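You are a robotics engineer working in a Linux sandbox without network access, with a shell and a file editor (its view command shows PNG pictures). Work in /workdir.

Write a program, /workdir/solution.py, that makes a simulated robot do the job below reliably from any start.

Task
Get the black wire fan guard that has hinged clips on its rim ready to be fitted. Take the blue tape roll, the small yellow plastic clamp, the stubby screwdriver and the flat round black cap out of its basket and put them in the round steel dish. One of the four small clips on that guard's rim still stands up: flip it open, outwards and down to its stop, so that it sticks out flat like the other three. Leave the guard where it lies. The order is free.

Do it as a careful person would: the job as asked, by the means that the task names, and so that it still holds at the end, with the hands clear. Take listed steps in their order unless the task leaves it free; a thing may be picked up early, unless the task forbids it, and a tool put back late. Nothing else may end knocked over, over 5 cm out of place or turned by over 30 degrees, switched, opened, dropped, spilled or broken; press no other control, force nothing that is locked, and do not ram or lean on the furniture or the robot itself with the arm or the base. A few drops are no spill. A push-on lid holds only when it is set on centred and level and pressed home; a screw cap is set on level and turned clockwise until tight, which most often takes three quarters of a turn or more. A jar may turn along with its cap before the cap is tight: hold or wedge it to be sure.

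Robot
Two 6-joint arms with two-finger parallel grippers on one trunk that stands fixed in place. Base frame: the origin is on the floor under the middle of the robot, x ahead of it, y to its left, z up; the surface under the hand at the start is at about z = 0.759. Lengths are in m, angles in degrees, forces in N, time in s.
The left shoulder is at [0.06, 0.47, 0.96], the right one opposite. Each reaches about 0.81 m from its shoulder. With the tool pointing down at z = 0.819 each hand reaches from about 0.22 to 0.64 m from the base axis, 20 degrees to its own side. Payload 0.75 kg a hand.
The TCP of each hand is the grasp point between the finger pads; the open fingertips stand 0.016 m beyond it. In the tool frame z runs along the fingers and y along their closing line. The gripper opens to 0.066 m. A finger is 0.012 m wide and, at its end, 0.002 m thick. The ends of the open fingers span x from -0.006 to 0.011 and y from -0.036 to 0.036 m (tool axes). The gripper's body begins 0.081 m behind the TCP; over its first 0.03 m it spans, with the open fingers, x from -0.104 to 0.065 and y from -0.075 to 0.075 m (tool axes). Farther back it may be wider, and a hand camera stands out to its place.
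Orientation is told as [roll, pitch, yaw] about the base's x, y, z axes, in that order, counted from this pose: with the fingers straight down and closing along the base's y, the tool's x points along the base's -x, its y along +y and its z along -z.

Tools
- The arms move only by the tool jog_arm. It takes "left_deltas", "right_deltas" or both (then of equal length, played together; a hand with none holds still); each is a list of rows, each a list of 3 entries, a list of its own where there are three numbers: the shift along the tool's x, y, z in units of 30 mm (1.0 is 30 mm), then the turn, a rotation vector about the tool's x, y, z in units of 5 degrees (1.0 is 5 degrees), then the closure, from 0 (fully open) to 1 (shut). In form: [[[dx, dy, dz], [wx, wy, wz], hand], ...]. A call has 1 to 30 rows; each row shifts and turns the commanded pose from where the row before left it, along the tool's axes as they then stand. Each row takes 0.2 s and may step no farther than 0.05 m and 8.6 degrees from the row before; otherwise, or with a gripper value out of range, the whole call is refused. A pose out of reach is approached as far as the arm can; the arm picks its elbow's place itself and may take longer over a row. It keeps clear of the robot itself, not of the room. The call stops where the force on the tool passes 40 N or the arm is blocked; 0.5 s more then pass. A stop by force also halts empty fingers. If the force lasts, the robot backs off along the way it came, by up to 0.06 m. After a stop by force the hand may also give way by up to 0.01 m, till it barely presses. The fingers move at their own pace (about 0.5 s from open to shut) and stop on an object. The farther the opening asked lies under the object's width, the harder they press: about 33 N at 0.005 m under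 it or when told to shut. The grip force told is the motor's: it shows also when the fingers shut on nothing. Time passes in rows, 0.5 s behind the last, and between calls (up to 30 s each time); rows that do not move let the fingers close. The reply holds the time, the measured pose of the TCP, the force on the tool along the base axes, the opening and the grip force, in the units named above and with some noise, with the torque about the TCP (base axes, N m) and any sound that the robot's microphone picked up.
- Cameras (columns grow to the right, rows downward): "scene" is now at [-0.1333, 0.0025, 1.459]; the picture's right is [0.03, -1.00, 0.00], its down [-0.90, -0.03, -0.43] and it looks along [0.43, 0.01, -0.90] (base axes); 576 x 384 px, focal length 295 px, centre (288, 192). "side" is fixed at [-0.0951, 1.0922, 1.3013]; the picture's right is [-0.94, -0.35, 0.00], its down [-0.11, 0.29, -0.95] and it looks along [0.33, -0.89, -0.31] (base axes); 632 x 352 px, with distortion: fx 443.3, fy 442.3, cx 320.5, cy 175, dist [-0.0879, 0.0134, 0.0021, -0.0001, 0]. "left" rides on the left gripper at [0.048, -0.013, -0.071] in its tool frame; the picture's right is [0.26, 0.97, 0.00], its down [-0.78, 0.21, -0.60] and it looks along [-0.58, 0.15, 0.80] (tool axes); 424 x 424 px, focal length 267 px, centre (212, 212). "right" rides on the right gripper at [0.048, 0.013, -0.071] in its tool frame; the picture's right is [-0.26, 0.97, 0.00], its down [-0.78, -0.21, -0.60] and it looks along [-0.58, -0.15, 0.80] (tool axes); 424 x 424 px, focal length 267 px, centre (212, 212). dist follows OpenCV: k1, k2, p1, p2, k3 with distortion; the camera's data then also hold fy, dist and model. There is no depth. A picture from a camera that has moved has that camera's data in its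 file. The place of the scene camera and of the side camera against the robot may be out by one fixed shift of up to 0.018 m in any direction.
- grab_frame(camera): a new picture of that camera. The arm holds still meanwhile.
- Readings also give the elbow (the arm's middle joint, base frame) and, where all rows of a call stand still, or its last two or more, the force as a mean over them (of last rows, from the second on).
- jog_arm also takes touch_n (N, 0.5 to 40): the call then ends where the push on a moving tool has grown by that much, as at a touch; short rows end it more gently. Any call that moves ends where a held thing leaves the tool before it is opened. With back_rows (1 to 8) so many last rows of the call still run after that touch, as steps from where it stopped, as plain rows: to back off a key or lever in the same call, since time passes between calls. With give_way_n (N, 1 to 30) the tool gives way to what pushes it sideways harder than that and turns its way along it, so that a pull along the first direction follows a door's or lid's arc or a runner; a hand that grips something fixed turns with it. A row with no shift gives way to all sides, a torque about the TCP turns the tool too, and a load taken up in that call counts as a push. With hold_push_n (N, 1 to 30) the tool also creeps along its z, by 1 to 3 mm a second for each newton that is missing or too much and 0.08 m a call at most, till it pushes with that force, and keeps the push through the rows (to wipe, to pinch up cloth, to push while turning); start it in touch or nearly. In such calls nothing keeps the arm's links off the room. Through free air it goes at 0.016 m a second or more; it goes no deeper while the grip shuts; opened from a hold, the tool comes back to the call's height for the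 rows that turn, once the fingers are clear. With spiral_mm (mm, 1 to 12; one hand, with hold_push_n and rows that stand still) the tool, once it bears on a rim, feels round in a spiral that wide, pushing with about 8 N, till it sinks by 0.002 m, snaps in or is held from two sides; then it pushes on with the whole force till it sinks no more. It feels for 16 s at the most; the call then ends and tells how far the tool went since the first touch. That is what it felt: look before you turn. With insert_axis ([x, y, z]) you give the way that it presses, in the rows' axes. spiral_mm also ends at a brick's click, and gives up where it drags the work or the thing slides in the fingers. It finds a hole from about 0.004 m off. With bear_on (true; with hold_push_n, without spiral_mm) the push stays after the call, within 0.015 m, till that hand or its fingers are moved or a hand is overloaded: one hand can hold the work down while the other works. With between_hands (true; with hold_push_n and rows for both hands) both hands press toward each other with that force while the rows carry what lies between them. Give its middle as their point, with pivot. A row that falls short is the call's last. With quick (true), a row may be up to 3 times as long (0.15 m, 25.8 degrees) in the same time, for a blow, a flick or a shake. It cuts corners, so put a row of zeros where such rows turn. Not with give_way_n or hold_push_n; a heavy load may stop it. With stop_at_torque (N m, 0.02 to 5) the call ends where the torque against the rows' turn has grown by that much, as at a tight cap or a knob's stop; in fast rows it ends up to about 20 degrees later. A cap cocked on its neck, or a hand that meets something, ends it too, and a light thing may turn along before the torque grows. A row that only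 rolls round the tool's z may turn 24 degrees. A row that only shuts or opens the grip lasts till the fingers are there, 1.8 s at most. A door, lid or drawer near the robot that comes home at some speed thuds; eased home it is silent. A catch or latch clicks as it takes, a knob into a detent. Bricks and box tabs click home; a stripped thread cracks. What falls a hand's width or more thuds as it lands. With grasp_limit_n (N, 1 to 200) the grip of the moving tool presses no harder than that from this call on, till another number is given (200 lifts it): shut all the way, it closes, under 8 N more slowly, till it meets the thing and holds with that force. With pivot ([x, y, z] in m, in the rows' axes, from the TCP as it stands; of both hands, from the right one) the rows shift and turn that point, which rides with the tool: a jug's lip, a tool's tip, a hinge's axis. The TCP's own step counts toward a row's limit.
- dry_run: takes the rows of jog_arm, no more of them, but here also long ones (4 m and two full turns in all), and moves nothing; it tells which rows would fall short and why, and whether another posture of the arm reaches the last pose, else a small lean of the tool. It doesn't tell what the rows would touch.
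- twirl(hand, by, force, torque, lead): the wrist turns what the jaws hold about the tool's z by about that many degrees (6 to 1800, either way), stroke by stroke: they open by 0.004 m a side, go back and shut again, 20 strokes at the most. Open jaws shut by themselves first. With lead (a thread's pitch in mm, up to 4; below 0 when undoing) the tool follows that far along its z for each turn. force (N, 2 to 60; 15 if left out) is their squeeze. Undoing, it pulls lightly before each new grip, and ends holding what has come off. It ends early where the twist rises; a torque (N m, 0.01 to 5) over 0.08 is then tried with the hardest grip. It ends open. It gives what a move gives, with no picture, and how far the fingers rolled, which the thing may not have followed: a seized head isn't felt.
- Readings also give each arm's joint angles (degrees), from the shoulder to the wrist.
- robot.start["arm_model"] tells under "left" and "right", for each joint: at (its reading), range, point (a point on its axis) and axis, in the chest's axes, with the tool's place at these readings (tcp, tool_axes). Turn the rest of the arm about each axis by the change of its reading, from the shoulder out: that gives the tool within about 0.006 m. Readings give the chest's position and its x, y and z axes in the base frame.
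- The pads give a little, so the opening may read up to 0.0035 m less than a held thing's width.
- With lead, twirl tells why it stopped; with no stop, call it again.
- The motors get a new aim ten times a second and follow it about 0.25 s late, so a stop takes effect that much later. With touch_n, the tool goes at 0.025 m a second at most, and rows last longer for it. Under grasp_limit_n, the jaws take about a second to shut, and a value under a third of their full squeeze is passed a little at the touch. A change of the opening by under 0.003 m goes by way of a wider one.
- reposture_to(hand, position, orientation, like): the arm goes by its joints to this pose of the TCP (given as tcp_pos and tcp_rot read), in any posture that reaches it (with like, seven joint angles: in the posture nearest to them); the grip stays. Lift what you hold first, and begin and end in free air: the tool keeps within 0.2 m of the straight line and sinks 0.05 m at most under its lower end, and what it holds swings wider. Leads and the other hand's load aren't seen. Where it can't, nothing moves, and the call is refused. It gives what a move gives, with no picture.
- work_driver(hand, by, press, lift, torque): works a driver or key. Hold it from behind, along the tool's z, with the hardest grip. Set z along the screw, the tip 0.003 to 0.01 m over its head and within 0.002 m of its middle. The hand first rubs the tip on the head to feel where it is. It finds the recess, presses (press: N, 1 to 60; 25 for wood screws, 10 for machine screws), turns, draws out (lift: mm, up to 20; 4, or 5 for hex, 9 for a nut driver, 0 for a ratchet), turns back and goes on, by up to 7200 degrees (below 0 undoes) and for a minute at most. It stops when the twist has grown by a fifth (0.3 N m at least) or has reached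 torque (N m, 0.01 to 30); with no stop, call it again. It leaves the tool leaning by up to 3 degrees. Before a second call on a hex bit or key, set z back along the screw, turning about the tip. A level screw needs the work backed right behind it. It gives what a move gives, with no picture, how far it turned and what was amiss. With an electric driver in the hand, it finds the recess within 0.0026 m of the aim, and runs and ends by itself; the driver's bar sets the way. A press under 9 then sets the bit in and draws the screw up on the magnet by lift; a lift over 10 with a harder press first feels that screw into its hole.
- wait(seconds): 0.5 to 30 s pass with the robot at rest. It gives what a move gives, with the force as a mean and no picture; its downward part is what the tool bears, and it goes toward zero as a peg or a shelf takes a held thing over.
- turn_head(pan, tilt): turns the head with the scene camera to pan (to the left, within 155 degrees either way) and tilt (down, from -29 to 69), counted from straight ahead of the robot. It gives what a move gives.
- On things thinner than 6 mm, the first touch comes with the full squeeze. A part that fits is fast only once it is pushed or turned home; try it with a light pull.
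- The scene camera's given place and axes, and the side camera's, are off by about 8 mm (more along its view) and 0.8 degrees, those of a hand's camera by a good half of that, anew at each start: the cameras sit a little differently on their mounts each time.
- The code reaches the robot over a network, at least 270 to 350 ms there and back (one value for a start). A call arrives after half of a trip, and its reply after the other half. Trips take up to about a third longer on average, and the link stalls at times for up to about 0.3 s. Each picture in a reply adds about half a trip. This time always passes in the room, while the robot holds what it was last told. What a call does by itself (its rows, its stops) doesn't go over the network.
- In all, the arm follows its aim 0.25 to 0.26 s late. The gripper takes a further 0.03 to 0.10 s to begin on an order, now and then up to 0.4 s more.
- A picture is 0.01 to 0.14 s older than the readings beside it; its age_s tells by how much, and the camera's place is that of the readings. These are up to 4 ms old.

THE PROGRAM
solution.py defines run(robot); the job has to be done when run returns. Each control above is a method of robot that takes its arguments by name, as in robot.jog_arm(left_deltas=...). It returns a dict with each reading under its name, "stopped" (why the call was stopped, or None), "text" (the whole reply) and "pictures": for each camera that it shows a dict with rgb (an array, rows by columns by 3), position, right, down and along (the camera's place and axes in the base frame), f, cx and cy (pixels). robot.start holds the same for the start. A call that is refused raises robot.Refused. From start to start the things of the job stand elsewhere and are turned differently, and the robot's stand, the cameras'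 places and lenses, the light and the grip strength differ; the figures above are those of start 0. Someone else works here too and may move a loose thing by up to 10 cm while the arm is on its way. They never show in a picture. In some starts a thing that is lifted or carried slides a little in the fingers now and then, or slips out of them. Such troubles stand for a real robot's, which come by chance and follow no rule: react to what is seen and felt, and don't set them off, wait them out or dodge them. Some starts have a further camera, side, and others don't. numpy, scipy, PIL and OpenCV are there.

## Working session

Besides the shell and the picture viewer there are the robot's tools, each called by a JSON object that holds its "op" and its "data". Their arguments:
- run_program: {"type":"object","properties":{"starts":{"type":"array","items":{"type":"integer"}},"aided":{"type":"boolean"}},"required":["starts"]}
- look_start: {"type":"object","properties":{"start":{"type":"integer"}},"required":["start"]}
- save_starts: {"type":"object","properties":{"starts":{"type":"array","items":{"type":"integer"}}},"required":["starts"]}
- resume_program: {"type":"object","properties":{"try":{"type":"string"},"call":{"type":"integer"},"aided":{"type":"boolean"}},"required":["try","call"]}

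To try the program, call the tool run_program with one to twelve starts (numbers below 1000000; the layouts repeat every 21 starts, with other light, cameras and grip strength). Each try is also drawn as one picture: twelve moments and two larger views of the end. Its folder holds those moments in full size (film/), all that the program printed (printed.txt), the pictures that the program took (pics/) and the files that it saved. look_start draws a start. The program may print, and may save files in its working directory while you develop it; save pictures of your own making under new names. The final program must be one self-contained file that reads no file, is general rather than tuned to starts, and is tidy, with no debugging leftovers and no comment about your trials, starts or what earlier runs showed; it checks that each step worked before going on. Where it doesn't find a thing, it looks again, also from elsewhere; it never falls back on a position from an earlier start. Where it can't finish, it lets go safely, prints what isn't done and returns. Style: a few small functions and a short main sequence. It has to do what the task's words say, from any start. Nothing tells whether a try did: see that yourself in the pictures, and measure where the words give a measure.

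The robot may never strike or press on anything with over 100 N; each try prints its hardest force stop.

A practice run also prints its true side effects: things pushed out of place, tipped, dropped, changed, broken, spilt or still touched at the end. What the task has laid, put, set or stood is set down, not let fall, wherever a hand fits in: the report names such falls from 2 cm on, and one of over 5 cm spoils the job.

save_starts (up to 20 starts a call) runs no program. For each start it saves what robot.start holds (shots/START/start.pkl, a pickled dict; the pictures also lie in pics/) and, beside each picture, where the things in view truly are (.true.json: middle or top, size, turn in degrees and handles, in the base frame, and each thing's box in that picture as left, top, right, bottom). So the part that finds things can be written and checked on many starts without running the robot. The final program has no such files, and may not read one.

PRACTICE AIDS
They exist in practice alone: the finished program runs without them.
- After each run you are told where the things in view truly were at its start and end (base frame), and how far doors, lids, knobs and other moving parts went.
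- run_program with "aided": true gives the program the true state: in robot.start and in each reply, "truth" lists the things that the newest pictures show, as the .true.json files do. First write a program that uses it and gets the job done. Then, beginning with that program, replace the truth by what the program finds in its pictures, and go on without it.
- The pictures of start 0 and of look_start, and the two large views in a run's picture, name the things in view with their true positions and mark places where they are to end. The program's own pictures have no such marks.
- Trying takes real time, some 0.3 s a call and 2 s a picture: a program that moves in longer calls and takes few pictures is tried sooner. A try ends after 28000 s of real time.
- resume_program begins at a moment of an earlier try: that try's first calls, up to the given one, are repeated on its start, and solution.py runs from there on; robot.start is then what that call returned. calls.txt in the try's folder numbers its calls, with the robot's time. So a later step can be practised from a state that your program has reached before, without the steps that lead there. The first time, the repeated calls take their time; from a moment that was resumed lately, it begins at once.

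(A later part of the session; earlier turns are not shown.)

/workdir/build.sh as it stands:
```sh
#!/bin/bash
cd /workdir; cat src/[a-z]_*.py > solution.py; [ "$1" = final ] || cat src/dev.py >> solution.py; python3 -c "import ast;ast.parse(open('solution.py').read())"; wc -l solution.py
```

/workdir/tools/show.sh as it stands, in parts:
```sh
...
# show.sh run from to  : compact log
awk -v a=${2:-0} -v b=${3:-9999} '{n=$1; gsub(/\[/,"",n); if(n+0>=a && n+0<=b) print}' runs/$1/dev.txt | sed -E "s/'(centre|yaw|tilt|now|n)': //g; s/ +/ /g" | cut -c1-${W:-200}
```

{"op": "run_program", "data": {"starts": [104,112,119,109,114,118], "aided": true}}

```text
start 104: the program ran to its end; ended at 313 s after 150 calls; force stops 0; side effects: none; picture: runs/025_start104/film.png
truly, at the start (base frame, m): base cap middle [0.45, 0.18, 0.768], turned -90.0 degrees; steel parts dish middle [0.39, -0.05, 0.78], turned -20.0 degrees; plain yoke clamp middle [0.37, 0.18, 0.767], turned -45.0 degrees; insulating tape middle [0.36, 0.26, 0.773], turned -90.0 degrees; stubby screwdriver middle [0.44, 0.26, 0.779], turned 0.0 degrees; left front guard clip middle [0.377, 0.099, 0.815], turned to 0.0 degrees (shut 0.0, open 90.0); right back guard clip middle [0.468, 0.361, 0.797], turned to 90.0 degrees (shut 0.0, open 90.0); left back guard clip middle [0.301, 0.322, 0.797], turned to 90.0 degrees (shut 0.0, open 90.0); rear fan guard middle [0.41, 0.23, 0.784], turned 0.0 degrees; right front guard clip middle [0.549, 0.195, 0.797], turned to 90.0 degrees (shut 0.0, open 90.0); long self-tapping screw middle [0.679, 0.209, 0.763], turned -154.0 degrees; motor screw middle [0.719, 0.197, 0.763], turned 93.0 degrees; worn bearing middle [0.777, 0.392, 0.763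], turned -90.0 degrees; front end shield middle [0.79, 0.301, 0.772], turned -38.0 degrees
truly, at the end (base frame, m): base cap middle [0.395, -0.081, 0.777], turned -136.0 degrees; steel parts dish middle [0.39, -0.05, 0.78], turned -19.0 degrees; plain yoke clamp middle [0.38, -0.009, 0.777], turned 15.0 degrees; insulating tape middle [0.414, -0.049, 0.788], turned -98.0 degrees; stubby screwdriver middle [0.367, -0.034, 0.79], turned 76.0 degrees; left front guard clip middle [0.367, 0.094, 0.797], turned to 90.0 degrees (shut 0.0, open 90.0); left back guard clip middle [0.305, 0.329, 0.797], turned to 90.0 degrees (shut 0.0, open 90.0); right back guard clip middle [0.474, 0.358, 0.797], turned to 90.0 degrees (shut 0.0, open 90.0); rear fan guard middle [0.409, 0.231, 0.784], turned -3.0 degrees; fan propeller middle [0.632, -0.601, 0.778], turned -90.0 degrees
truly, parts that move: left front guard clip turns from 0 (shut) to 90 (open) degrees: 0 at the start, 0 to 90 on the way, 90 at the end; right back guard clip turns from 0 (shut) to 90 (open) degrees: 90 at the start, 90 to 90 on the way, 90 at the end; left back guard clip turns from 0 (shut) to 90 (open) degrees: 90 at the start, 90 to 90 on the way, 90 at the end; right front guard clip turns from 0 (shut) to 90 (open) degrees: 90 at the start, 90 to 90 on the way, 90 at the end; meter switch turns from 0 (shut) to 90 (open) degrees: 0 at the start, 0 to 0 on the way, 0 at the end
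Done.

start 112: the program ran to its end; ended at 374 s after 195 calls; force stops 0; side effects: none; picture: runs/025_start112/film.png
truly, at the start (base frame, m): base cap middle [0.4, 0.13, 0.768], turned -90.0 degrees; steel parts dish middle [0.343, -0.149, 0.78], turned -112.0 degrees; plain yoke clamp middle [0.32, 0.13, 0.767], turned -45.0 degrees; insulating tape middle [0.31, 0.21, 0.773], turned -90.0 degrees; stubby screwdriver middle [0.39, 0.21, 0.779], turned 0.0 degrees; left front guard clip middle [0.327, 0.049, 0.815], turned to 0.0 degrees (shut 0.0, open 90.0); right back guard clip middle [0.418, 0.311, 0.797], turned to 90.0 degrees (shut 0.0, open 90.0); left back guard clip middle [0.251, 0.272, 0.797], turned to 90.0 degrees (shut 0.0, open 90.0); rear fan guard middle [0.36, 0.18, 0.784], turned 0.0 degrees; right front guard clip middle [0.499, 0.145, 0.797], turned to 90.0 degrees (shut 0.0, open 90.0); long self-tapping screw middle [0.629, 0.159, 0.763], turned -154.0 degrees; meter switch middle [0.616, -0.36, 0.782], turned to 0.0 degrees (shut 0.0, open 90.0); motor screw middle [0.669, 0.147, 0.763], turned 93.0 degrees
truly, at the end (base frame, m): base cap middle [0.343, -0.176, 0.777], turned -156.0 degrees; steel parts dish middle [0.343, -0.149, 0.78], turned -113.0 degrees; plain yoke clamp middle [0.342, -0.109, 0.777], turned 4.0 degrees; insulating tape middle [0.368, -0.152, 0.788], turned 165.0 degrees; stubby screwdriver middle [0.324, -0.13, 0.79], turned 45.0 degrees; left front guard clip middle [0.329, 0.039, 0.797], turned to 90.0 degrees (shut 0.0, open 90.0); right back guard clip middle [0.413, 0.311, 0.797], turned to 90.0 degrees (shut 0.0, open 90.0); left back guard clip middle [0.246,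 0.267, 0.797], turned to 90.0 degrees (shut 0.0, open 90.0); fan propeller middle [0.582, -0.651, 0.778], turned -90.0 degrees; rear fan guard middle [0.359, 0.179, 0.784], turned 2.0 degrees; meter switch middle [0.616, -0.36, 0.782], turned to 0.0 degrees (shut 0.0, open 90.0); right front guard clip middle [0.499, 0.149, 0.797], turned to 90.0 degrees (shut 0.0, open 90.0)
truly, parts that move: left front guard clip turns from 0 (shut) to 90 (open) degrees: 0 at the start, 0 to 90 on the way, 90 at the end; right back guard clip turns from 0 (shut) to 90 (open) degrees: 90 at the start, 90 to 90 on the way, 90 at the end; left back guard clip turns from 0 (shut) to 90 (open) degrees: 90 at the start, 90 to 90 on the way, 90 at the end; right front guard clip turns from 0 (shut) to 90 (open) degrees: 90 at the start, 90 to 90 on the way, 90 at the end; meter switch turns from 0 (shut) to 90 (open) degrees: 0 at the start, 0 to 0 on the way, 0 at the end
Done.

start 119: the program ran to its end; ended at 516 s after 265 calls; force stops 0; side effects: none; picture: runs/025_start119/film.png
truly, at the start (base frame, m): base cap middle [0.45, 0.13, 0.768], turned -90.0 degrees; steel parts dish middle [0.424, -0.14, 0.78], turned 37.0 degrees; plain yoke clamp middle [0.37, 0.13, 0.767], turned -45.0 degrees; insulating tape middle [0.36, 0.21, 0.773], turned -90.0 degrees; stubby screwdriver middle [0.44, 0.21, 0.779], turned 0.0 degrees; left front guard clip middle [0.377, 0.049, 0.815], turned to 0.0 degrees (shut 0.0, open 90.0); left back guard clip middle [0.301, 0.272, 0.797], turned to 90.0 degrees (shut 0.0, open 90.0); right back guard clip middle [0.468, 0.311, 0.797], turned to 90.0 degrees (shut 0.0, open 90.0); rear fan guard middle [0.41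, 0.18, 0.784], turned 0.0 degrees; right front guard clip middle [0.549, 0.145, 0.797], turned to 90.0 degrees (shut 0.0, open 90.0)
truly, at the end (base frame, m): base cap middle [0.403, -0.166, 0.777], turned -115.0 degrees; steel parts dish middle [0.424, -0.14, 0.78], turned 36.0 degrees; plain yoke clamp middle [0.45, -0.114, 0.777], turned -2.0 degrees; insulating tape middle [0.405, -0.126, 0.788], turned 161.0 degrees; stubby screwdriver middle [0.452, -0.139, 0.79], turned 91.0 degrees; left front guard clip middle [0.376, 0.04, 0.797], turned to 90.0 degrees (shut 0.0, open 90.0); left back guard clip middle [0.299, 0.27, 0.797], turned to 90.0 degrees (shut 0.0, open 90.0); right back guard clip middle [0.467, 0.31, 0.797], turned to 90.0 degrees (shut 0.0, open 90.0); rear fan guard middle [0.41, 0.18, 0.784], turned 1.0 degrees; fan propeller middle [0.632, -0.651, 0.778], turned -90.0 degrees
truly, parts that move: left front guard clip turns from 0 (shut) to 90 (open) degrees: 0 at the start, 0 to 90 on the way, 90 at the end; left back guard clip turns from 0 (shut) to 90 (open) degrees: 90 at the start, 90 to 90 on the way, 90 at the end; right back guard clip turns from 0 (shut) to 90 (open) degrees: 90 at the start, 90 to 90 on the way, 90 at the end; right front guard clip turns from 0 (shut) to 90 (open) degrees: 90 at the start, 90 to 90 on the way, 90 at the end; meter switch turns from 0 (shut) to 90 (open) degrees: 0 at the start, 0 to 0 on the way, 0 at the end
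Trouble: the yellow clamp is not in the fingers
Done.

start 109: the program ran to its end; ended at 348 s after 178 calls; force stops 0; side effects: none; picture: runs/025_start109/film.png
truly, at the start (base frame, m): base cap middle [0.4, 0.18, 0.768], turned -90.0 degrees; steel parts dish middle [0.29, -0.135, 0.78], turned -178.0 degrees; plain yoke clamp middle [0.32, 0.18, 0.767], turned -45.0 degrees; insulating tape middle [0.31, 0.26, 0.773], turned -90.0 degrees; stubby screwdriver middle [0.39, 0.26, 0.779], turned 0.0 degrees; left front guard clip middle [0.327, 0.099, 0.815], turned to 0.0 degrees (shut 0.0, open 90.0); right back guard clip middle [0.418, 0.361, 0.797], turned to 90.0 degrees (shut 0.0, open 90.0); left back guard clip middle [0.251, 0.322, 0.797], turned to 90.0 degrees (shut 0.0, open 90.0); rear fan guard middle [0.36, 0.23, 0.784], turned 0.0 degrees; right front guard clip middle [0.499, 0.195, 0.797], turned to 90.0 degrees (shut 0.0, open 90.0); long self-tapping screw middle [0.629, 0.209, 0.763], turned -154.0 degrees; worn bearing middle [0.727, 0.392, 0.763], turned -90.0 degrees; motor screw middle [0.669, 0.197, 0.763], turned 93.0 degrees; front end shield middle [0.74, 0.301, 0.772], turned -38.0 degrees; meter switch middle [0.616, -0.31, 0.782], turned to 0.0 degrees (shut 0.0, open 90.0)
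truly, at the end (base frame, m): base cap middle [0.296, -0.17, 0.777], turned -31.0 degrees; steel parts dish middle [0.29, -0.135, 0.78], turned -178.0 degrees; plain yoke clamp middle [0.282, -0.09, 0.776], turned 10.0 degrees; insulating tape middle [0.314, -0.137, 0.788], turned -108.0 degrees; stubby screwdriver middle [0.264, -0.121, 0.79], turned 60.0 degrees; left front guard clip middle [0.33, 0.092, 0.797], turned to 90.0 degrees (shut 0.0, open 90.0); left back guard clip middle [0.249, 0.32, 0.797], turned to 90.0 degrees (shut 0.0, open 90.0); right back guard clip middle [0.416, 0.363, 0.797], turned to 90.0 degrees (shut 0.0, open 90.0); fan propeller middle [0.582, -0.601, 0.778], turned -90.0 degrees; rear fan guard middle [0.361, 0.232, 0.784], turned 1.0 degrees; right front guard clip middle [0.5, 0.2, 0.797], turned to 90.0 degrees (shut 0.0, open 90.0); meter switch middle [0.616, -0.31, 0.782], turned to 0.0 degrees (shut 0.0, open 90.0)
truly, parts that move: left front guard clip turns from 0 (shut) to 90 (open) degrees: 0 at the start, 0 to 90 on the way, 90 at the end; right back guard clip turns from 0 (shut) to 90 (open) degrees: 90 at the start, 90 to 90 on the way, 90 at the end; left back guard clip turns from 0 (shut) to 90 (open) degrees: 90 at the start, 90 to 90 on the way, 90 at the end; right front guard clip turns from 0 (shut) to 90 (open) degrees: 90 at the start, 90 to 90 on the way, 90 at the end; meter switch turns from 0 (shut) to 90 (open) degrees: 0 at the start, 0 to 0 on the way, 0 at the end
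Done.

start 114: the program ran to its end; ended at 436 s after 222 calls; force stops 0; side effects: none; picture: runs/025_start114/film.png
truly, at the start (base frame, m): base cap middle [0.45, 0.13, 0.768], turned -90.0 degrees; steel parts dish middle [0.471, -0.093, 0.78], turned 120.0 degrees; plain yoke clamp middle [0.37, 0.13, 0.767], turned -45.0 degrees; insulating tape middle [0.36, 0.21, 0.773], turned -90.0 degrees; stubby screwdriver middle [0.44, 0.21, 0.779], turned 0.0 degrees; left front guard clip middle [0.377, 0.049, 0.815], turned to 0.0 degrees (shut 0.0, open 90.0); right back guard clip middle [0.468, 0.311, 0.797], turned to 90.0 degrees (shut 0.0, open 90.0); left back guard clip middle [0.3, 0.272, 0.797], turned to 90.0 degrees (shut 0.0, open 90.0); rear fan guard middle [0.41, 0.18, 0.784], turned 0.0 degrees; right front guard clip middle [0.549, 0.145, 0.797], turned to 90.0 degrees (shut 0.0, open 90.0)
truly, at the end (base frame, m): base cap middle [0.492, -0.111, 0.777], turned -103.0 degrees; steel parts dish middle [0.471, -0.093, 0.78], turned 120.0 degrees; plain yoke clamp middle [0.436, -0.074, 0.777], turned 61.0 degrees; insulating tape middle [0.488, -0.075, 0.788], turned -97.0 degrees; stubby screwdriver middle [0.44, -0.101, 0.79], turned 105.0 degrees; left front guard clip middle [0.374, 0.041, 0.797], turned to 90.0 degrees (shut 0.0, open 90.0); left back guard clip middle [0.302, 0.272, 0.797], turned to 90.0 degrees (shut 0.0, open 90.0); right back guard clip middle [0.47, 0.309, 0.797], turned to 90.0 degrees (shut 0.0, open 90.0); rear fan guard middle [0.41, 0.179, 0.784], turned -1.0 degrees; fan propeller middle [0.632, -0.651, 0.778], turned -90.0 degrees
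truly, parts that move: left front guard clip turns from 0 (shut) to 90 (open) degrees: 0 at the start, 0 to 90 on the way, 90 at the end; right back guard clip turns from 0 (shut) to 90 (open) degrees: 90 at the start, 90 to 90 on the way, 90 at the end; left back guard clip turns from 0 (shut) to 90 (open) degrees: 90 at the start, 90 to 90 on the way, 90 at the end; right front guard clip turns from 0 (shut) to 90 (open) degrees: 90 at the start, 90 to 90 on the way, 90 at the end; meter switch turns from 0 (shut) to 90 (open) degrees: 0 at the start, 0 to 0 on the way, 0 at the end
Trouble: the left arm stopped: stopped in row 4 (left hand): the held thing left the tool; the commanded pose is now the measured one
Done.

start 118: the program ran to its end; ended at 384 s after 199 calls; force stops 0; side effects: none; picture: runs/025_start118/film.png
truly, at the start (base frame, m): base cap middle [0.4, 0.18, 0.768], turned -90.0 degrees; steel parts dish middle [0.429, -0.068, 0.78], turned -2.0 degrees; plain yoke clamp middle [0.32, 0.18, 0.767], turned -45.0 degrees; insulating tape middle [0.31, 0.26, 0.773], turned -90.0 degrees; stubby screwdriver middle [0.39, 0.26, 0.779], turned 0.0 degrees; left front guard clip middle [0.327, 0.099, 0.815], turned to 0.0 degrees (shut 0.0, open 90.0); right back guard clip middle [0.418, 0.361, 0.797], turned to 90.0 degrees (shut 0.0, open 90.0); left back guard clip middle [0.251, 0.322, 0.797], turned to 90.0 degrees (shut 0.0, open 90.0); rear fan guard middle [0.36, 0.23, 0.784], turned 0.0 degrees; right front guard clip middle [0.499, 0.195, 0.797], turned to 90.0 degrees (shut 0.0, open 90.0); meter switch middle [0.616, -0.31, 0.782], turned to 0.0 degrees (shut 0.0, open 90.0)
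truly, at the end (base frame, m): base cap middle [0.457, -0.09, 0.777], turned 57.0 degrees; steel parts dish middle [0.431, -0.069, 0.78], turned -6.0 degrees; plain yoke clamp middle [0.396, -0.049, 0.776], turned 63.0 degrees; insulating tape middle [0.422, -0.089, 0.788], turned -126.0 degrees; stubby screwdriver middle [0.426, -0.041, 0.79], turned -177.0 degrees; left front guard clip middle [0.321, 0.093, 0.797], turned to 90.0 degrees (shut 0.0, open 90.0); left back guard clip middle [0.254, 0.326, 0.797], turned to 90.0 degrees (shut 0.0, open 90.0); right back guard clip middle [0.423, 0.359, 0.797], turned to 90.0 degrees (shut 0.0, open 90.0); rear fan guard middle [0.361, 0.231, 0.784], turned -2.0 degrees; fan propeller middle [0.582, -0.601, 0.778], turned -90.0 degrees; right front guard clip middle [0.498, 0.191, 0.797], turned to 90.0 degrees (shut 0.0, open 90.0)
truly, parts that move: left front guard clip turns from 0 (shut) to 90 (open) degrees: 0 at the start, 0 to 90 on the way, 90 at the end; right back guard clip turns from 0 (shut) to 90 (open) degrees: 90 at the start, 90 to 90 on the way, 90 at the end; left back guard clip turns from 0 (shut) to 90 (open) degrees: 90 at the start, 90 to 90 on the way, 90 at the end; right front guard clip turns from 0 (shut) to 90 (open) degrees: 90 at the start, 90 to 90 on the way, 90 at the end; meter switch turns from 0 (shut) to 90 (open) degrees: 0 at the start, 0 to 0 on the way, 0 at the end
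Done.
```

```bash
cd /workdir && ./build.sh && tail -5 solution.py && grep -v " mv " runs/025_start119/dev.txt | grep -n -B8 -A12 "PRINT Trouble" | sed -E "s/'(centre|yaw|tilt|now|n)': //g; s/ +/ /g" | cut -c1-190
```

```text
1143 solution.py
def run(robot):
    global REC
    REC = Rec(robot)
    try: _run(REC)
    finally: REC.save()
49-[77 145s] lower left -0.3
50-[78 147s] grip left 0.0 0.0261
51-[87 161s] lower left 1.2
52-[88 162s] grip left 0.0331 0.0331
53-[89 164s] PLAN yellow clamp (right (0.027 0 0 1.5708 0.2 0.0) [ 0.363 -0.0015 5.7304] [ 0.4687 -0.107 -0.0292])
54-[92 175s] seek yellow clamp [ 0.363 -0.0015 5.7304] 0.05 -> ([ 0.365 -0.0003 5.7304] 0.875) {[0.342, -0.006, 0.762], -31.0, 0, 92}
55-[99 185s] lower right 2.6
56-[100 187s] grip right 0.0 0.0
57:[100 187s] PRINT Trouble: the yellow clamp is not in the fingers
58-[101 188s] grip right 0.007 0.0059
59-[105 196s] dish ([ 0.45 -0.134] 0.6021) [ 100. -134.] {[0.424, -0.14, 0.78], 37.0, 0, 105}
60-[105 196s] clips [257. 141. 347. 67.]
61-[105 196s] CHART True [0.434 0.182] [ 0.45 -0.134] {[0.41, 0.179, 0.784], 0.0, 0, 105} {[0.424, -0.14, 0.78], 37.0, 0, 105}
62-[109 205s] rings 331 [100.0345 0.7652 65.1416 -3.2784 -1.0566]
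63-[109 205s] rings 437 [ 7.2756 -3.9199 3.875 -1.4912 -1.4048]
64-[109 205s] rings 437 [47.2896 -3.1481 29.0091 -2.7647 -2.4587]
65-[109 205s] rings 438 [ 0.0231 -0.0276 0.0071 -0.0105 -0.0093]
66-[109 205s] rings 437 [-12.6811 -3.1466 -2.9798 1.2314 -2.4588]
67-[109 205s] rings 438 [-0.0064 -0.0288 -0.0038 -0.0063 -0.0092]
68-[109 205s] CAL right [ 0.0509 0.0125 -0.0756] [-4.1647 -0.182 ] [ 0.011 0.0132 -0.0025]
69-[111 211s] dish ([ 0.443 -0.138] 0.6027) [-7. -4.] {[0.424, -0.14, 0.78], 37.0, 0, 111}
```

{"op": "run_program", "data": {"starts": [124,125,126,127,128,129,130,131,132,133,134,135]}}

```text
start 124: the program ran to its end; ended at 502 s after 257 calls; force stops 0; side effects: none; picture: runs/026_start124/film.png
truly, at the start (base frame, m): base cap middle [0.45, 0.13, 0.768], turned -90.0 degrees; steel parts dish middle [0.353, -0.182, 0.78], turned -34.0 degrees; plain yoke clamp middle [0.37, 0.13, 0.767], turned -45.0 degrees; insulating tape middle [0.36, 0.21, 0.773], turned -90.0 degrees; stubby screwdriver middle [0.44, 0.21, 0.779], turned 0.0 degrees; left front guard clip middle [0.377, 0.049, 0.815], turned to 0.0 degrees (shut 0.0, open 90.0); left back guard clip middle [0.301, 0.272, 0.797], turned to 90.0 degrees (shut 0.0, open 90.0); right back guard clip middle [0.468, 0.311, 0.797], turned to 90.0 degrees (shut 0.0, open 90.0); rear fan guard middle [0.41, 0.18, 0.784], turned 0.0 degrees; right front guard clip middle [0.549, 0.145, 0.797], turned to 90.0 degrees (shut 0.0, open 90.0)
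truly, at the end (base frame, m): base cap middle [0.385, -0.195, 0.777], turned -122.0 degrees; steel parts dish middle [0.373, -0.228, 0.78], turned -35.0 degrees; plain yoke clamp middle [0.366, -0.265, 0.776], turned -134.0 degrees; insulating tape middle [0.354, -0.219, 0.788], turned 163.0 degrees; stubby screwdriver middle [0.383, -0.258, 0.79], turned -149.0 degrees; left front guard clip middle [0.378, 0.04, 0.797], turned to 90.0 degrees (shut 0.0, open 90.0); left back guard clip middle [0.3, 0.27, 0.797], turned to 90.0 degrees (shut 0.0, open 90.0); right back guard clip middle [0.468, 0.31, 0.797], turned to 90.0 degrees (shut 0.0, open 90.0); fan propeller middle [0.632, -0.651, 0.778], turned -90.0 degrees; rear fan guard middle [0.411, 0.179, 0.784], turned 1.0 degrees
truly, parts that move: left front guard clip turns from 0 (shut) to 90 (open) degrees: 0 at the start, 0 to 90 on the way, 90 at the end; left back guard clip turns from 0 (shut) to 90 (open) degrees: 90 at the start, 90 to 90 on the way, 90 at the end; right back guard clip turns from 0 (shut) to 90 (open) degrees: 90 at the start, 90 to 90 on the way, 90 at the end; right front guard clip turns from 0 (shut) to 90 (open) degrees: 90 at the start, 90 to 90 on the way, 90 at the end; meter switch turns from 0 (shut) to 90 (open) degrees: 0 at the start, 0 to 0 on the way, 0 at the end
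Trouble: the black cap does not get down
Done.

start 125: the program ran to its end; ended at 255 s after 127 calls; force stops 0; side effects: none; picture: runs/026_start125/film.png
truly, at the start (base frame, m): base cap middle [0.45, 0.18, 0.768], turned -90.0 degrees; steel parts dish middle [0.39, -0.05, 0.78], turned -20.0 degrees; plain yoke clamp middle [0.37, 0.18, 0.767], turned -45.0 degrees; insulating tape middle [0.36, 0.26, 0.773], turned -90.0 degrees; stubby screwdriver middle [0.44, 0.26, 0.779], turned 0.0 degrees; left front guard clip middle [0.377, 0.099, 0.815], turned to 0.0 degrees (shut 0.0, open 90.0); left back guard clip middle [0.301, 0.322, 0.797], turned to 90.0 degrees (shut 0.0, open 90.0); rear fan guard middle [0.41, 0.23, 0.784], turned 0.0 degrees; right back guard clip middle [0.468, 0.361, 0.797], turned to 90.0 degrees (shut 0.0, open 90.0); right front guard clip middle [0.549, 0.195, 0.797], turned to 90.0 degrees (shut 0.0, open 90.0)
truly, at the end (base frame, m): base cap middle [0.393, -0.012, 0.777], turned -74.0 degrees; steel parts dish middle [0.39, -0.048, 0.78], turned -21.0 degrees; plain yoke clamp middle [0.385, -0.087, 0.776], turned -65.0 degrees; insulating tape middle [0.417, -0.044, 0.788], turned -63.0 degrees; stubby screwdriver middle [0.371, -0.066, 0.79], turned -63.0 degrees; left front guard clip middle [0.381, 0.089, 0.797], turned to 90.0 degrees (shut 0.0, open 90.0); left back guard clip middle [0.296, 0.316, 0.797], turned to 90.0 degrees (shut 0.0, open 90.0); right back guard clip middle [0.461, 0.362, 0.797], turned to 90.0 degrees (shut 0.0, open 90.0); fan propeller middle [0.632, -0.601, 0.778], turned -90.0 degrees; rear fan guard middle [0.409, 0.23, 0.784], turned 3.0 degrees
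truly, parts that move: left front guard clip turns from 0 (shut) to 90 (open) degrees: 0 at the start, 0 to 90 on the way, 90 at the end; left back guard clip turns from 0 (shut) to 90 (open) degrees: 90 at the start, 90 to 90 on the way, 90 at the end; right back guard clip turns from 0 (shut) to 90 (open) degrees: 90 at the start, 90 to 90 on the way, 90 at the end; right front guard clip turns from 0 (shut) to 90 (open) degrees: 90 at the start, 90 to 90 on the way, 90 at the end; meter switch turns from 0 (shut) to 90 (open) degrees: 0 at the start, 0 to 0 on the way, 0 at the end
Done.

start 126: the program ran to its end; ended at 387 s after 212 calls; force stops 0; side effects: none; picture: runs/026_start126/film.png
truly, at the start (base frame, m): base cap middle [0.4, 0.18, 0.768], turned -90.0 degrees; steel parts dish middle [0.338, -0.155, 0.78], turned -89.0 degrees; plain yoke clamp middle [0.32, 0.18, 0.767], turned -45.0 degrees; insulating tape middle [0.31, 0.26, 0.773], turned -90.0 degrees; stubby screwdriver middle [0.39, 0.26, 0.779], turned 0.0 degrees; left front guard clip middle [0.327, 0.099, 0.815], turned to 0.0 degrees (shut 0.0, open 90.0); right back guard clip middle [0.418, 0.361, 0.797], turned to 90.0 degrees (shut 0.0, open 90.0); left back guard clip middle [0.25, 0.322, 0.797], turned to 90.0 degrees (shut 0.0, open 90.0); rear fan guard middle [0.36, 0.23, 0.784], turned 0.0 degrees; right front guard clip middle [0.499, 0.195, 0.797], turned to 90.0 degrees (shut 0.0, open 90.0)
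truly, at the end (base frame, m): base cap middle [0.312, -0.18, 0.777], turned -73.0 degrees; steel parts dish middle [0.338, -0.155, 0.78], turned -88.0 degrees; plain yoke clamp middle [0.366, -0.126, 0.777], turned -105.0 degrees; insulating tape middle [0.352, -0.175, 0.788], turned -117.0 degrees; stubby screwdriver middle [0.343, -0.126, 0.79], turned -2.0 degrees; left front guard clip middle [0.33, 0.09, 0.797], turned to 90.0 degrees (shut 0.0, open 90.0); right back guard clip middle [0.412, 0.362, 0.797], turned to 90.0 degrees (shut 0.0, open 90.0); left back guard clip middle [0.246, 0.317, 0.797], turned to 90.0 degrees (shut 0.0, open 90.0); rear fan guard middle [0.359, 0.23, 0.784], turned 2.0 degrees; fan propeller middle [0.582, -0.601, 0.778], turned -90.0 degrees; right front guard clip middle [0.499, 0.2, 0.797], turned to 90.0 degrees (shut 0.0, open 90.0); meter switch middle [0.616, -0.31, 0.782], turned to 0.0 degrees (shut 0.0, open 90.0)
truly, parts that move: left front guard clip turns from 0 (shut) to 90 (open) degrees: 0 at the start, 0 to 90 on the way, 90 at the end; right back guard clip turns from 0 (shut) to 90 (open) degrees: 90 at the start, 90 to 90 on the way, 90 at the end; left back guard clip turns from 0 (shut) to 90 (open) degrees: 90 at the start, 90 to 90 on the way, 90 at the end; right front guard clip turns from 0 (shut) to 90 (open) degrees: 90 at the start, 90 to 90 on the way, 90 at the end; meter switch turns from 0 (shut) to 90 (open) degrees: 0 at the start, 0 to 0 on the way, 0 at the end
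Done.

start 127: the program ran to its end; ended at 656 s after 344 calls; force stops 0; side effects: none; picture: runs/026_start127/film.png
truly, at the start (base frame, m): base cap middle [0.45, 0.13, 0.768], turned -90.0 degrees; steel parts dish middle [0.38, -0.127, 0.78], turned 98.0 degrees; plain yoke clamp middle [0.37, 0.13, 0.767], turned -45.0 degrees; insulating tape middle [0.36, 0.21, 0.773], turned -90.0 degrees; stubby screwdriver middle [0.44, 0.21, 0.779], turned 0.0 degrees; left front guard clip middle [0.377, 0.049, 0.815], turned to 0.0 degrees (shut 0.0, open 90.0); left back guard clip middle [0.301, 0.272, 0.797], turned to 90.0 degrees (shut 0.0, open 90.0); rear fan guard middle [0.41, 0.18, 0.784], turned 0.0 degrees; right back guard clip middle [0.468, 0.311, 0.797], turned to 90.0 degrees (shut 0.0, open 90.0); right front guard clip middle [0.549, 0.145, 0.797], turned to 90.0 degrees (shut 0.0, open 90.0)
truly, at the end (base frame, m): base cap middle [0.374, -0.089, 0.777], turned -111.0 degrees; steel parts dish middle [0.377, -0.125, 0.78], turned 96.0 degrees; plain yoke clamp middle [0.328, -0.108, 0.776], turned 72.0 degrees; insulating tape middle [0.377, -0.149, 0.782], turned -137.0 degrees; stubby screwdriver middle [0.399, -0.083, 0.797], turned 18.0 degrees; left front guard clip middle [0.375, 0.041, 0.797], turned to 90.0 degrees (shut 0.0, open 90.0); left back guard clip middle [0.302, 0.272, 0.797], turned to 90.0 degrees (shut 0.0, open 90.0); right back guard clip middle [0.471, 0.309, 0.797], turned to 90.0 degrees (shut 0.0, open 90.0); fan propeller middle [0.632, -0.651, 0.778], turned -90.0 degrees; rear fan guard middle [0.411, 0.179, 0.784], turned -1.0 degrees
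truly, parts that move: left front guard clip turns from 0 (shut) to 90 (open) degrees: 0 at the start, 0 to 90 on the way, 90 at the end; left back guard clip turns from 0 (shut) to 90 (open) degrees: 90 at the start, 90 to 90 on the way, 90 at the end; right back guard clip turns from 0 (shut) to 90 (open) degrees: 90 at the start, 90 to 90 on the way, 90 at the end; right front guard clip turns from 0 (shut) to 90 (open) degrees: 90 at the start, 90 to 90 on the way, 90 at the end; meter switch turns from 0 (shut) to 90 (open) degrees: 0 at the start, 0 to 0 on the way, 0 at the end
Trouble: the yellow clamp is not in the fingers
Trouble: the right arm stopped: stopped in row 18 (right hand): the held thing left the tool; the commanded pose is now the measured one
Trouble: not everything that was put in the dish is seen to lie there
Done.

start 128: the program ran to its end; ended at 407 s after 223 calls; force stops 0; side effects: none; picture: runs/026_start128/film.png
truly, at the start (base frame, m): base cap middle [0.45, 0.13, 0.768], turned -90.0 degrees; steel parts dish middle [0.461, -0.11, 0.78], turned 13.0 degrees; plain yoke clamp middle [0.37, 0.13, 0.767], turned -45.0 degrees; insulating tape middle [0.36, 0.21, 0.773], turned -90.0 degrees; stubby screwdriver middle [0.44, 0.21, 0.779], turned 0.0 degrees; left front guard clip middle [0.377, 0.049, 0.815], turned to 0.0 degrees (shut 0.0, open 90.0); left back guard clip middle [0.301, 0.272, 0.797], turned to 90.0 degrees (shut 0.0, open 90.0); rear fan guard middle [0.41, 0.18, 0.784], turned 0.0 degrees; right back guard clip middle [0.468, 0.311, 0.797], turned to 90.0 degrees (shut 0.0, open 90.0); right front guard clip middle [0.549, 0.145, 0.797], turned to 90.0 degrees (shut 0.0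, open 90.0)
truly, at the end (base frame, m): base cap middle [0.491, -0.093, 0.777], turned -120.0 degrees; steel parts dish middle [0.461, -0.109, 0.78], turned 14.0 degrees; plain yoke clamp middle [0.423, -0.128, 0.777], turned -62.0 degrees; insulating tape middle [0.477, -0.127, 0.788], turned -84.0 degrees; stubby screwdriver middle [0.432, -0.104, 0.79], turned -106.0 degrees; left front guard clip middle [0.377, 0.041, 0.797], turned to 90.0 degrees (shut 0.0, open 90.0); left back guard clip middle [0.299, 0.271, 0.797], turned to 90.0 degrees (shut 0.0, open 90.0); right back guard clip middle [0.467, 0.312, 0.797], turned to 90.0 degrees (shut 0.0, open 90.0); rear fan guard middle [0.41, 0.181, 0.784], turned 1.0 degrees
truly, parts that move: left front guard clip turns from 0 (shut) to 90 (open) degrees: 0 at the start, 0 to 90 on the way, 90 at the end; left back guard clip turns from 0 (shut) to 90 (open) degrees: 90 at the start, 90 to 90 on the way, 90 at the end; right back guard clip turns from 0 (shut) to 90 (open) degrees: 90 at the start, 90 to 90 on the way, 90 at the end; right front guard clip turns from 0 (shut) to 90 (open) degrees: 90 at the start, 90 to 90 on the way, 90 at the end; meter switch turns from 0 (shut) to 90 (open) degrees: 0 at the start, 0 to 0 on the way, 0 at the end
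Done.

start 129: the program ran to its end; ended at 380 s after 210 calls; force stops 0; side effects: none; picture: runs/026_start129/film.png
truly, at the start (base frame, m): base cap middle [0.45, 0.13, 0.768], turned -90.0 degrees; steel parts dish middle [0.417, -0.213, 0.78], turned -43.0 degrees; plain yoke clamp middle [0.37, 0.13, 0.767], turned -45.0 degrees; insulating tape middle [0.36, 0.21, 0.773], turned -90.0 degrees; stubby screwdriver middle [0.44, 0.21, 0.779], turned 0.0 degrees; left front guard clip middle [0.377, 0.049, 0.815], turned to 0.0 degrees (shut 0.0, open 90.0); right back guard clip middle [0.468, 0.311, 0.797], turned to 90.0 degrees (shut 0.0, open 90.0); left back guard clip middle [0.3, 0.272, 0.797], turned to 90.0 degrees (shut 0.0, open 90.0); rear fan guard middle [0.41, 0.18, 0.784], turned 0.0 degrees; right front guard clip middle [0.549, 0.145, 0.797], turned to 90.0 degrees (shut 0.0, open 90.0); long self-tapping screw middle [0.679, 0.16, 0.763], turned -154.0 degrees
truly, at the end (base frame, m): base cap middle [0.392, -0.238, 0.777], turned -104.0 degrees; steel parts dish middle [0.417, -0.212, 0.78], turned -43.0 degrees; plain yoke clamp middle [0.447, -0.183, 0.777], turned -88.0 degrees; insulating tape middle [0.432, -0.233, 0.788], turned -148.0 degrees; stubby screwdriver middle [0.422, -0.182, 0.79], turned -1.0 degrees; left front guard clip middle [0.378, 0.046, 0.797], turned to 90.0 degrees (shut 0.0, open 90.0); left back guard clip middle [0.297, 0.275, 0.797], turned to 90.0 degrees (shut 0.0, open 90.0); right back guard clip middle [0.464, 0.318, 0.797], turned to 90.0 degrees (shut 0.0, open 90.0); rear fan guard middle [0.409, 0.186, 0.784], turned 1.0 degrees; fan propeller middle [0.632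, -0.651, 0.778], turned -90.0 degrees
truly, parts that move: left front guard clip turns from 0 (shut) to 90 (open) degrees: 0 at the start, 0 to 90 on the way, 90 at the end; right back guard clip turns from 0 (shut) to 90 (open) degrees: 90 at the start, 90 to 90 on the way, 90 at the end; left back guard clip turns from 0 (shut) to 90 (open) degrees: 90 at the start, 90 to 90 on the way, 90 at the end; right front guard clip turns from 0 (shut) to 90 (open) degrees: 90 at the start, 90 to 90 on the way, 90 at the end; meter switch turns from 0 (shut) to 90 (open) degrees: 0 at the start, 0 to 0 on the way, 0 at the end
Done.

start 130: the program ran to its end; ended at 297 s after 153 calls; force stops 0; side effects: none; picture: runs/026_start130/film.png
truly, at the start (base frame, m): base cap middle [0.4, 0.18, 0.768], turned -90.0 degrees; steel parts dish middle [0.29, -0.135, 0.78], turned -178.0 degrees; plain yoke clamp middle [0.32, 0.18, 0.767], turned -45.0 degrees; insulating tape middle [0.31, 0.26, 0.773], turned -90.0 degrees; stubby screwdriver middle [0.39, 0.26, 0.779], turned 0.0 degrees; left front guard clip middle [0.327, 0.099, 0.815], turned to 0.0 degrees (shut 0.0, open 90.0); right back guard clip middle [0.418, 0.361, 0.797], turned to 90.0 degrees (shut 0.0, open 90.0); rear fan guard middle [0.36, 0.23, 0.784], turned 0.0 degrees; left back guard clip middle [0.251, 0.322, 0.797], turned to 90.0 degrees (shut 0.0, open 90.0); right front guard clip middle [0.499, 0.195, 0.797], turned to 90.0 degrees (shut 0.0, open 90.0); motor screw middle [0.669, 0.197, 0.763], turned 93.0 degrees; front end shield middle [0.74, 0.301, 0.772], turned -38.0 degrees; worn bearing middle [0.727, 0.392, 0.763], turned -90.0 degrees
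truly, at the end (base frame, m): base cap middle [0.325, -0.128, 0.777], turned -117.0 degrees; steel parts dish middle [0.288, -0.127, 0.78], turned -173.0 degrees; plain yoke clamp middle [0.25, -0.147, 0.777], turned -74.0 degrees; insulating tape middle [0.302, -0.151, 0.788], turned -87.0 degrees; stubby screwdriver middle [0.262, -0.113, 0.79], turned -129.0 degrees; left front guard clip middle [0.337, 0.089, 0.797], turned to 90.0 degrees (shut 0.0, open 90.0); left back guard clip middle [0.239, 0.31, 0.797], turned to 90.0 degrees (shut 0.0, open 90.0); right back guard clip middle [0.402, 0.366, 0.797], turned to 90.0 degrees (shut 0.0, open 90.0); rear fan guard middle [0.357, 0.231, 0.784], turned 6.0 degrees; fan propeller middle [0.582, -0.601, 0.778], turned -90.0 degrees; right front guard clip middle [0.499, 0.21, 0.797], turned to 90.0 degrees (shut 0.0, open 90.0)
truly, parts that move: left front guard clip turns from 0 (shut) to 90 (open) degrees: 0 at the start, 0 to 90 on the way, 90 at the end; right back guard clip turns from 0 (shut) to 90 (open) degrees: 90 at the start, 90 to 90 on the way, 90 at the end; left back guard clip turns from 0 (shut) to 90 (open) degrees: 90 at the start, 90 to 90 on the way, 90 at the end; right front guard clip turns from 0 (shut) to 90 (open) degrees: 90 at the start, 90 to 90 on the way, 90 at the end; meter switch turns from 0 (shut) to 90 (open) degrees: 0 at the start, 0 to 0 on the way, 0 at the end
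Done.

start 131: the program ran to its end; ended at 406 s after 217 calls; force stops 0; side effects: none; picture: runs/026_start131/film.png
truly, at the start (base frame, m): base cap middle [0.4, 0.13, 0.768], turned -90.0 degrees; steel parts dish middle [0.425, -0.105, 0.78], turned 167.0 degrees; plain yoke clamp middle [0.32, 0.13, 0.767], turned -45.0 degrees; insulating tape middle [0.31, 0.21, 0.773], turned -90.0 degrees; stubby screwdriver middle [0.39, 0.21, 0.779], turned 0.0 degrees; left front guard clip middle [0.327, 0.049, 0.815], turned to 0.0 degrees (shut 0.0, open 90.0); right back guard clip middle [0.418, 0.311, 0.797], turned to 90.0 degrees (shut 0.0, open 90.0); left back guard clip middle [0.251, 0.272, 0.797], turned to 90.0 degrees (shut 0.0, open 90.0); rear fan guard middle [0.36, 0.18, 0.784], turned 0.0 degrees; right front guard clip middle [0.499, 0.145, 0.797], turned to 90.0 degrees (shut 0.0, open 90.0); long self-tapping screw middle [0.629, 0.159, 0.763], turned -154.0 degrees
truly, at the end (base frame, m): base cap middle [0.447, -0.081, 0.777], turned -151.0 degrees; steel parts dish middle [0.425, -0.105, 0.78], turned 167.0 degrees; plain yoke clamp middle [0.402, -0.134, 0.777], turned -104.0 degrees; insulating tape middle [0.414, -0.087, 0.788], turned -117.0 degrees; stubby screwdriver middle [0.425, -0.133, 0.79], turned -179.0 degrees; left front guard clip middle [0.333, 0.046, 0.797], turned to 90.0 degrees (shut 0.0, open 90.0); left back guard clip middle [0.25, 0.274, 0.797], turned to 90.0 degrees (shut 0.0, open 90.0); right back guard clip middle [0.417, 0.319, 0.797], turned to 90.0 degrees (shut 0.0, open 90.0); fan propeller middle [0.582, -0.651, 0.778], turned -90.0 degrees; rear fan guard middle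 [0.363, 0.187, 0.784], turned 2.0 degrees; meter switch middle [0.616, -0.36, 0.782], turned to 0.0 degrees (shut 0.0, open 90.0)
truly, parts that move: left front guard clip turns from 0 (shut) to 90 (open) degrees: 0 at the start, 0 to 90 on the way, 90 at the end; right back guard clip turns from 0 (shut) to 90 (open) degrees: 90 at the start, 90 to 90 on the way, 90 at the end; left back guard clip turns from 0 (shut) to 90 (open) degrees: 90 at the start, 90 to 90 on the way, 90 at the end; right front guard clip turns from 0 (shut) to 90 (open) degrees: 90 at the start, 90 to 90 on the way, 90 at the end; meter switch turns from 0 (shut) to 90 (open) degrees: 0 at the start, 0 to 0 on the way, 0 at the end
Done.

start 132: the program ran to its end; ended at 211 s after 114 calls; force stops 0; side effects: none; picture: runs/026_start132/film.png
truly, at the start (base frame, m): base cap middle [0.4, -0.12, 0.768], turned -90.0 degrees; steel parts dish middle [0.401, -0.419, 0.78], turned 49.0 degrees; plain yoke clamp middle [0.32, -0.12, 0.767], turned -45.0 degrees; insulating tape middle [0.31, -0.04, 0.773], turned -90.0 degrees; stubby screwdriver middle [0.39, -0.04, 0.779], turned 0.0 degrees; left front guard clip middle [0.327, -0.201, 0.815], turned to 0.0 degrees (shut 0.0, open 90.0); left back guard clip middle [0.25, 0.022, 0.797], turned to 90.0 degrees (shut 0.0, open 90.0); rear fan guard middle [0.36, -0.07, 0.784], turned 0.0 degrees; right back guard clip middle [0.418, 0.061, 0.797], turned to 90.0 degrees (shut 0.0, open 90.0); right front guard clip middle [0.499, -0.105, 0.797], turned to 90.0 degrees (shut 0.0, open 90.0); long self-tapping screw middle [0.629, -0.09, 0.763], turned -154.0 degrees; motor screw middle [0.669, -0.103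, 0.763], turned 93.0 degrees
truly, at the end (base frame, m): base cap middle [0.427, -0.389, 0.777], turned -93.0 degrees; steel parts dish middle [0.402, -0.416, 0.78], turned 46.0 degrees; plain yoke clamp middle [0.373, -0.446, 0.776], turned -171.0 degrees; insulating tape middle [0.424, -0.43, 0.788], turned -51.0 degrees; stubby screwdriver middle [0.373, -0.42, 0.79], turned -95.0 degrees; left front guard clip middle [0.326, -0.204, 0.797], turned to 90.0 degrees (shut 0.0, open 90.0); meter switch middle [0.616, -0.61, 0.782], turned to 0.0 degrees (shut 0.0, open 90.0); motor cover middle [0.6, 0.749, 0.813], turned -90.0 degrees
truly, parts that move: left front guard clip turns from 0 (shut) to 90 (open) degrees: 0 at the start, 0 to 90 on the way, 90 at the end; left back guard clip turns from 0 (shut) to 90 (open) degrees: 90 at the start, 90 to 90 on the way, 90 at the end; right back guard clip turns from 0 (shut) to 90 (open) degrees: 90 at the start, 90 to 90 on the way, 90 at the end; right front guard clip turns from 0 (shut) to 90 (open) degrees: 90 at the start, 90 to 90 on the way, 90 at the end; meter switch turns from 0 (shut) to 90 (open) degrees: 0 at the start, 0 to 0 on the way, 0 at the end
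Done.

start 133: the program ran to its end; ended at 408 s after 218 calls; force stops 0; side effects: none; picture: runs/026_start133/film.png
truly, at the start (base frame, m): base cap middle [0.4, 0.13, 0.768], turned -90.0 degrees; steel parts dish middle [0.343, -0.149, 0.78], turned -112.0 degrees; plain yoke clamp middle [0.32, 0.13, 0.767], turned -45.0 degrees; insulating tape middle [0.31, 0.21, 0.773], turned -90.0 degrees; stubby screwdriver middle [0.39, 0.21, 0.779], turned 0.0 degrees; left front guard clip middle [0.327, 0.049, 0.815], turned to 0.0 degrees (shut 0.0, open 90.0); right front guard clip middle [0.499, 0.145, 0.797], turned to 90.0 degrees (shut 0.0, open 90.0); rear fan guard middle [0.36, 0.18, 0.784], turned 0.0 degrees; left back guard clip middle [0.25, 0.272, 0.797], turned to 90.0 degrees (shut 0.0, open 90.0); right back guard clip middle [0.418, 0.311, 0.797], turned to 90.0 degrees (shut 0.0, open 90.0); long self-tapping screw middle [0.629, 0.16, 0.763], turned -154.0 degrees; motor screw middle [0.669, 0.147, 0.763], turned 93.0 degrees
truly, at the end (base frame, m): base cap middle [0.35, -0.118, 0.777], turned -73.0 degrees; steel parts dish middle [0.343, -0.148, 0.78], turned -111.0 degrees; plain yoke clamp middle [0.338, -0.188, 0.777], turned -134.0 degrees; insulating tape middle [0.368, -0.15, 0.788], turned -159.0 degrees; stubby screwdriver middle [0.319, -0.167, 0.79], turned -56.0 degrees; left front guard clip middle [0.324, 0.042, 0.797], turned to 90.0 degrees (shut 0.0, open 90.0); left back guard clip middle [0.252, 0.273, 0.797], turned to 90.0 degrees (shut 0.0, open 90.0); right back guard clip middle [0.42, 0.31, 0.797], turned to 90.0 degrees (shut 0.0, open 90.0); fan propeller middle [0.582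, -0.651, 0.778], turned -90.0 degrees; rear fan guard middle [0.36, 0.181, 0.784], turned -1.0 degrees; meter switch middle [0.616, -0.36, 0.782], turned to 0.0 degrees (shut 0.0, open 90.0)
truly, parts that move: left front guard clip turns from 0 (shut) to 90 (open) degrees: 0 at the start, 0 to 90 on the way, 90 at the end; right front guard clip turns from 0 (shut) to 90 (open) degrees: 90 at the start, 90 to 90 on the way, 90 at the end; left back guard clip turns from 0 (shut) to 90 (open) degrees: 90 at the start, 90 to 90 on the way, 90 at the end; right back guard clip turns from 0 (shut) to 90 (open) degrees: 90 at the start, 90 to 90 on the way, 90 at the end; meter switch turns from 0 (shut) to 90 (open) degrees: 0 at the start, 0 to 0 on the way, 0 at the end
Done.

start 134: the program ran to its end; ended at 355 s after 177 calls; force stops 0; side effects: none; picture: runs/026_start134/film.png
truly, at the start (base frame, m): base cap middle [0.4, 0.08, 0.768], turned -90.0 degrees; steel parts dish middle [0.374, -0.123, 0.78], turned -17.0 degrees; plain yoke clamp middle [0.32, 0.08, 0.767], turned -45.0 degrees; insulating tape middle [0.31, 0.16, 0.773], turned -90.0 degrees; stubby screwdriver middle [0.39, 0.16, 0.779], turned 0.0 degrees; left front guard clip middle [0.327, -0.001, 0.815], turned to 0.0 degrees (shut 0.0, open 90.0); rear fan guard middle [0.36, 0.13, 0.784], turned 0.0 degrees; left back guard clip middle [0.25, 0.222, 0.797], turned to 90.0 degrees (shut 0.0, open 90.0); right front guard clip middle [0.499, 0.095, 0.797], turned to 90.0 degrees (shut 0.0, open 90.0); right back guard clip middle [0.418, 0.261, 0.797], turned to 90.0 degrees (shut 0.0, open 90.0)
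truly, at the end (base frame, m): base cap middle [0.354, -0.141, 0.777], turned -92.0 degrees; steel parts dish middle [0.374, -0.123, 0.78], turned -17.0 degrees; plain yoke clamp middle [0.397, -0.092, 0.776], turned -86.0 degrees; insulating tape middle [0.355, -0.108, 0.788], turned -83.0 degrees; stubby screwdriver middle [0.401, -0.122, 0.789], turned 78.0 degrees; left front guard clip middle [0.334, -0.011, 0.797], turned to 90.0 degrees (shut 0.0, open 90.0); right back guard clip middle [0.406, 0.265, 0.797], turned to 90.0 degrees (shut 0.0, open 90.0); left back guard clip middle [0.242, 0.214, 0.797], turned to 90.0 degrees (shut 0.0, open 90.0); fan propeller middle [0.582, -0.701, 0.778], turned -90.0 degrees; meter switch middle [0.616, -0.41, 0.782], turned to 0.0 degrees (shut 0.0, open 90.0); rear fan guard middle [0.358, 0.131, 0.784], turned 4.0 degrees
truly, parts that move: left front guard clip turns from 0 (shut) to 90 (open) degrees: 0 at the start, 0 to 90 on the way, 90 at the end; left back guard clip turns from 0 (shut) to 90 (open) degrees: 90 at the start, 90 to 90 on the way, 90 at the end; right front guard clip turns from 0 (shut) to 90 (open) degrees: 90 at the start, 90 to 90 on the way, 90 at the end; right back guard clip turns from 0 (shut) to 90 (open) degrees: 90 at the start, 90 to 90 on the way, 90 at the end; meter switch turns from 0 (shut) to 90 (open) degrees: 0 at the start, 0 to 0 on the way, 0 at the end
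Done.

start 135: the program ran to its end; ended at 412 s after 214 calls; force stops 0; side effects: none; picture: runs/026_start135/film.png
truly, at the start (base frame, m): base cap middle [0.45, 0.13, 0.768], turned -90.0 degrees; steel parts dish middle [0.471, -0.093, 0.78], turned 120.0 degrees; plain yoke clamp middle [0.37, 0.13, 0.767], turned -45.0 degrees; insulating tape middle [0.36, 0.21, 0.773], turned -90.0 degrees; stubby screwdriver middle [0.44, 0.21, 0.779], turned 0.0 degrees; left front guard clip middle [0.377, 0.049, 0.815], turned to 0.0 degrees (shut 0.0, open 90.0); right back guard clip middle [0.468, 0.311, 0.797], turned to 90.0 degrees (shut 0.0, open 90.0); left back guard clip middle [0.301, 0.272, 0.797], turned to 90.0 degrees (shut 0.0, open 90.0); rear fan guard middle [0.41, 0.18, 0.784], turned 0.0 degrees; right front guard clip middle [0.549, 0.145, 0.797], turned to 90.0 degrees (shut 0.0, open 90.0); worn bearing middle [0.777, 0.342, 0.763], turned -90.0 degrees
truly, at the end (base frame, m): base cap middle [0.502, -0.077, 0.777], turned -150.0 degrees; steel parts dish middle [0.471, -0.093, 0.78], turned 120.0 degrees; plain yoke clamp middle [0.435, -0.111, 0.777], turned -61.0 degrees; insulating tape middle [0.489, -0.111, 0.788], turned -152.0 degrees; stubby screwdriver middle [0.443, -0.091, 0.79], turned -105.0 degrees; left front guard clip middle [0.378, 0.04, 0.797], turned to 90.0 degrees (shut 0.0, open 90.0); left back guard clip middle [0.302, 0.27, 0.797], turned to 90.0 degrees (shut 0.0, open 90.0); right back guard clip middle [0.47, 0.309, 0.797], turned to 90.0 degrees (shut 0.0, open 90.0); rear fan guard middle [0.412, 0.179, 0.784], turned 0.0 degrees; fan propeller middle [0.632, -0.651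, 0.778], turned -90.0 degrees
truly, parts that move: left front guard clip turns from 0 (shut) to 90 (open) degrees: 0 at the start, 0 to 90 on the way, 90 at the end; right back guard clip turns from 0 (shut) to 90 (open) degrees: 90 at the start, 90 to 90 on the way, 90 at the end; left back guard clip turns from 0 (shut) to 90 (open) degrees: 90 at the start, 90 to 90 on the way, 90 at the end; right front guard clip turns from 0 (shut) to 90 (open) degrees: 90 at the start, 90 to 90 on the way, 90 at the end
Done.
```

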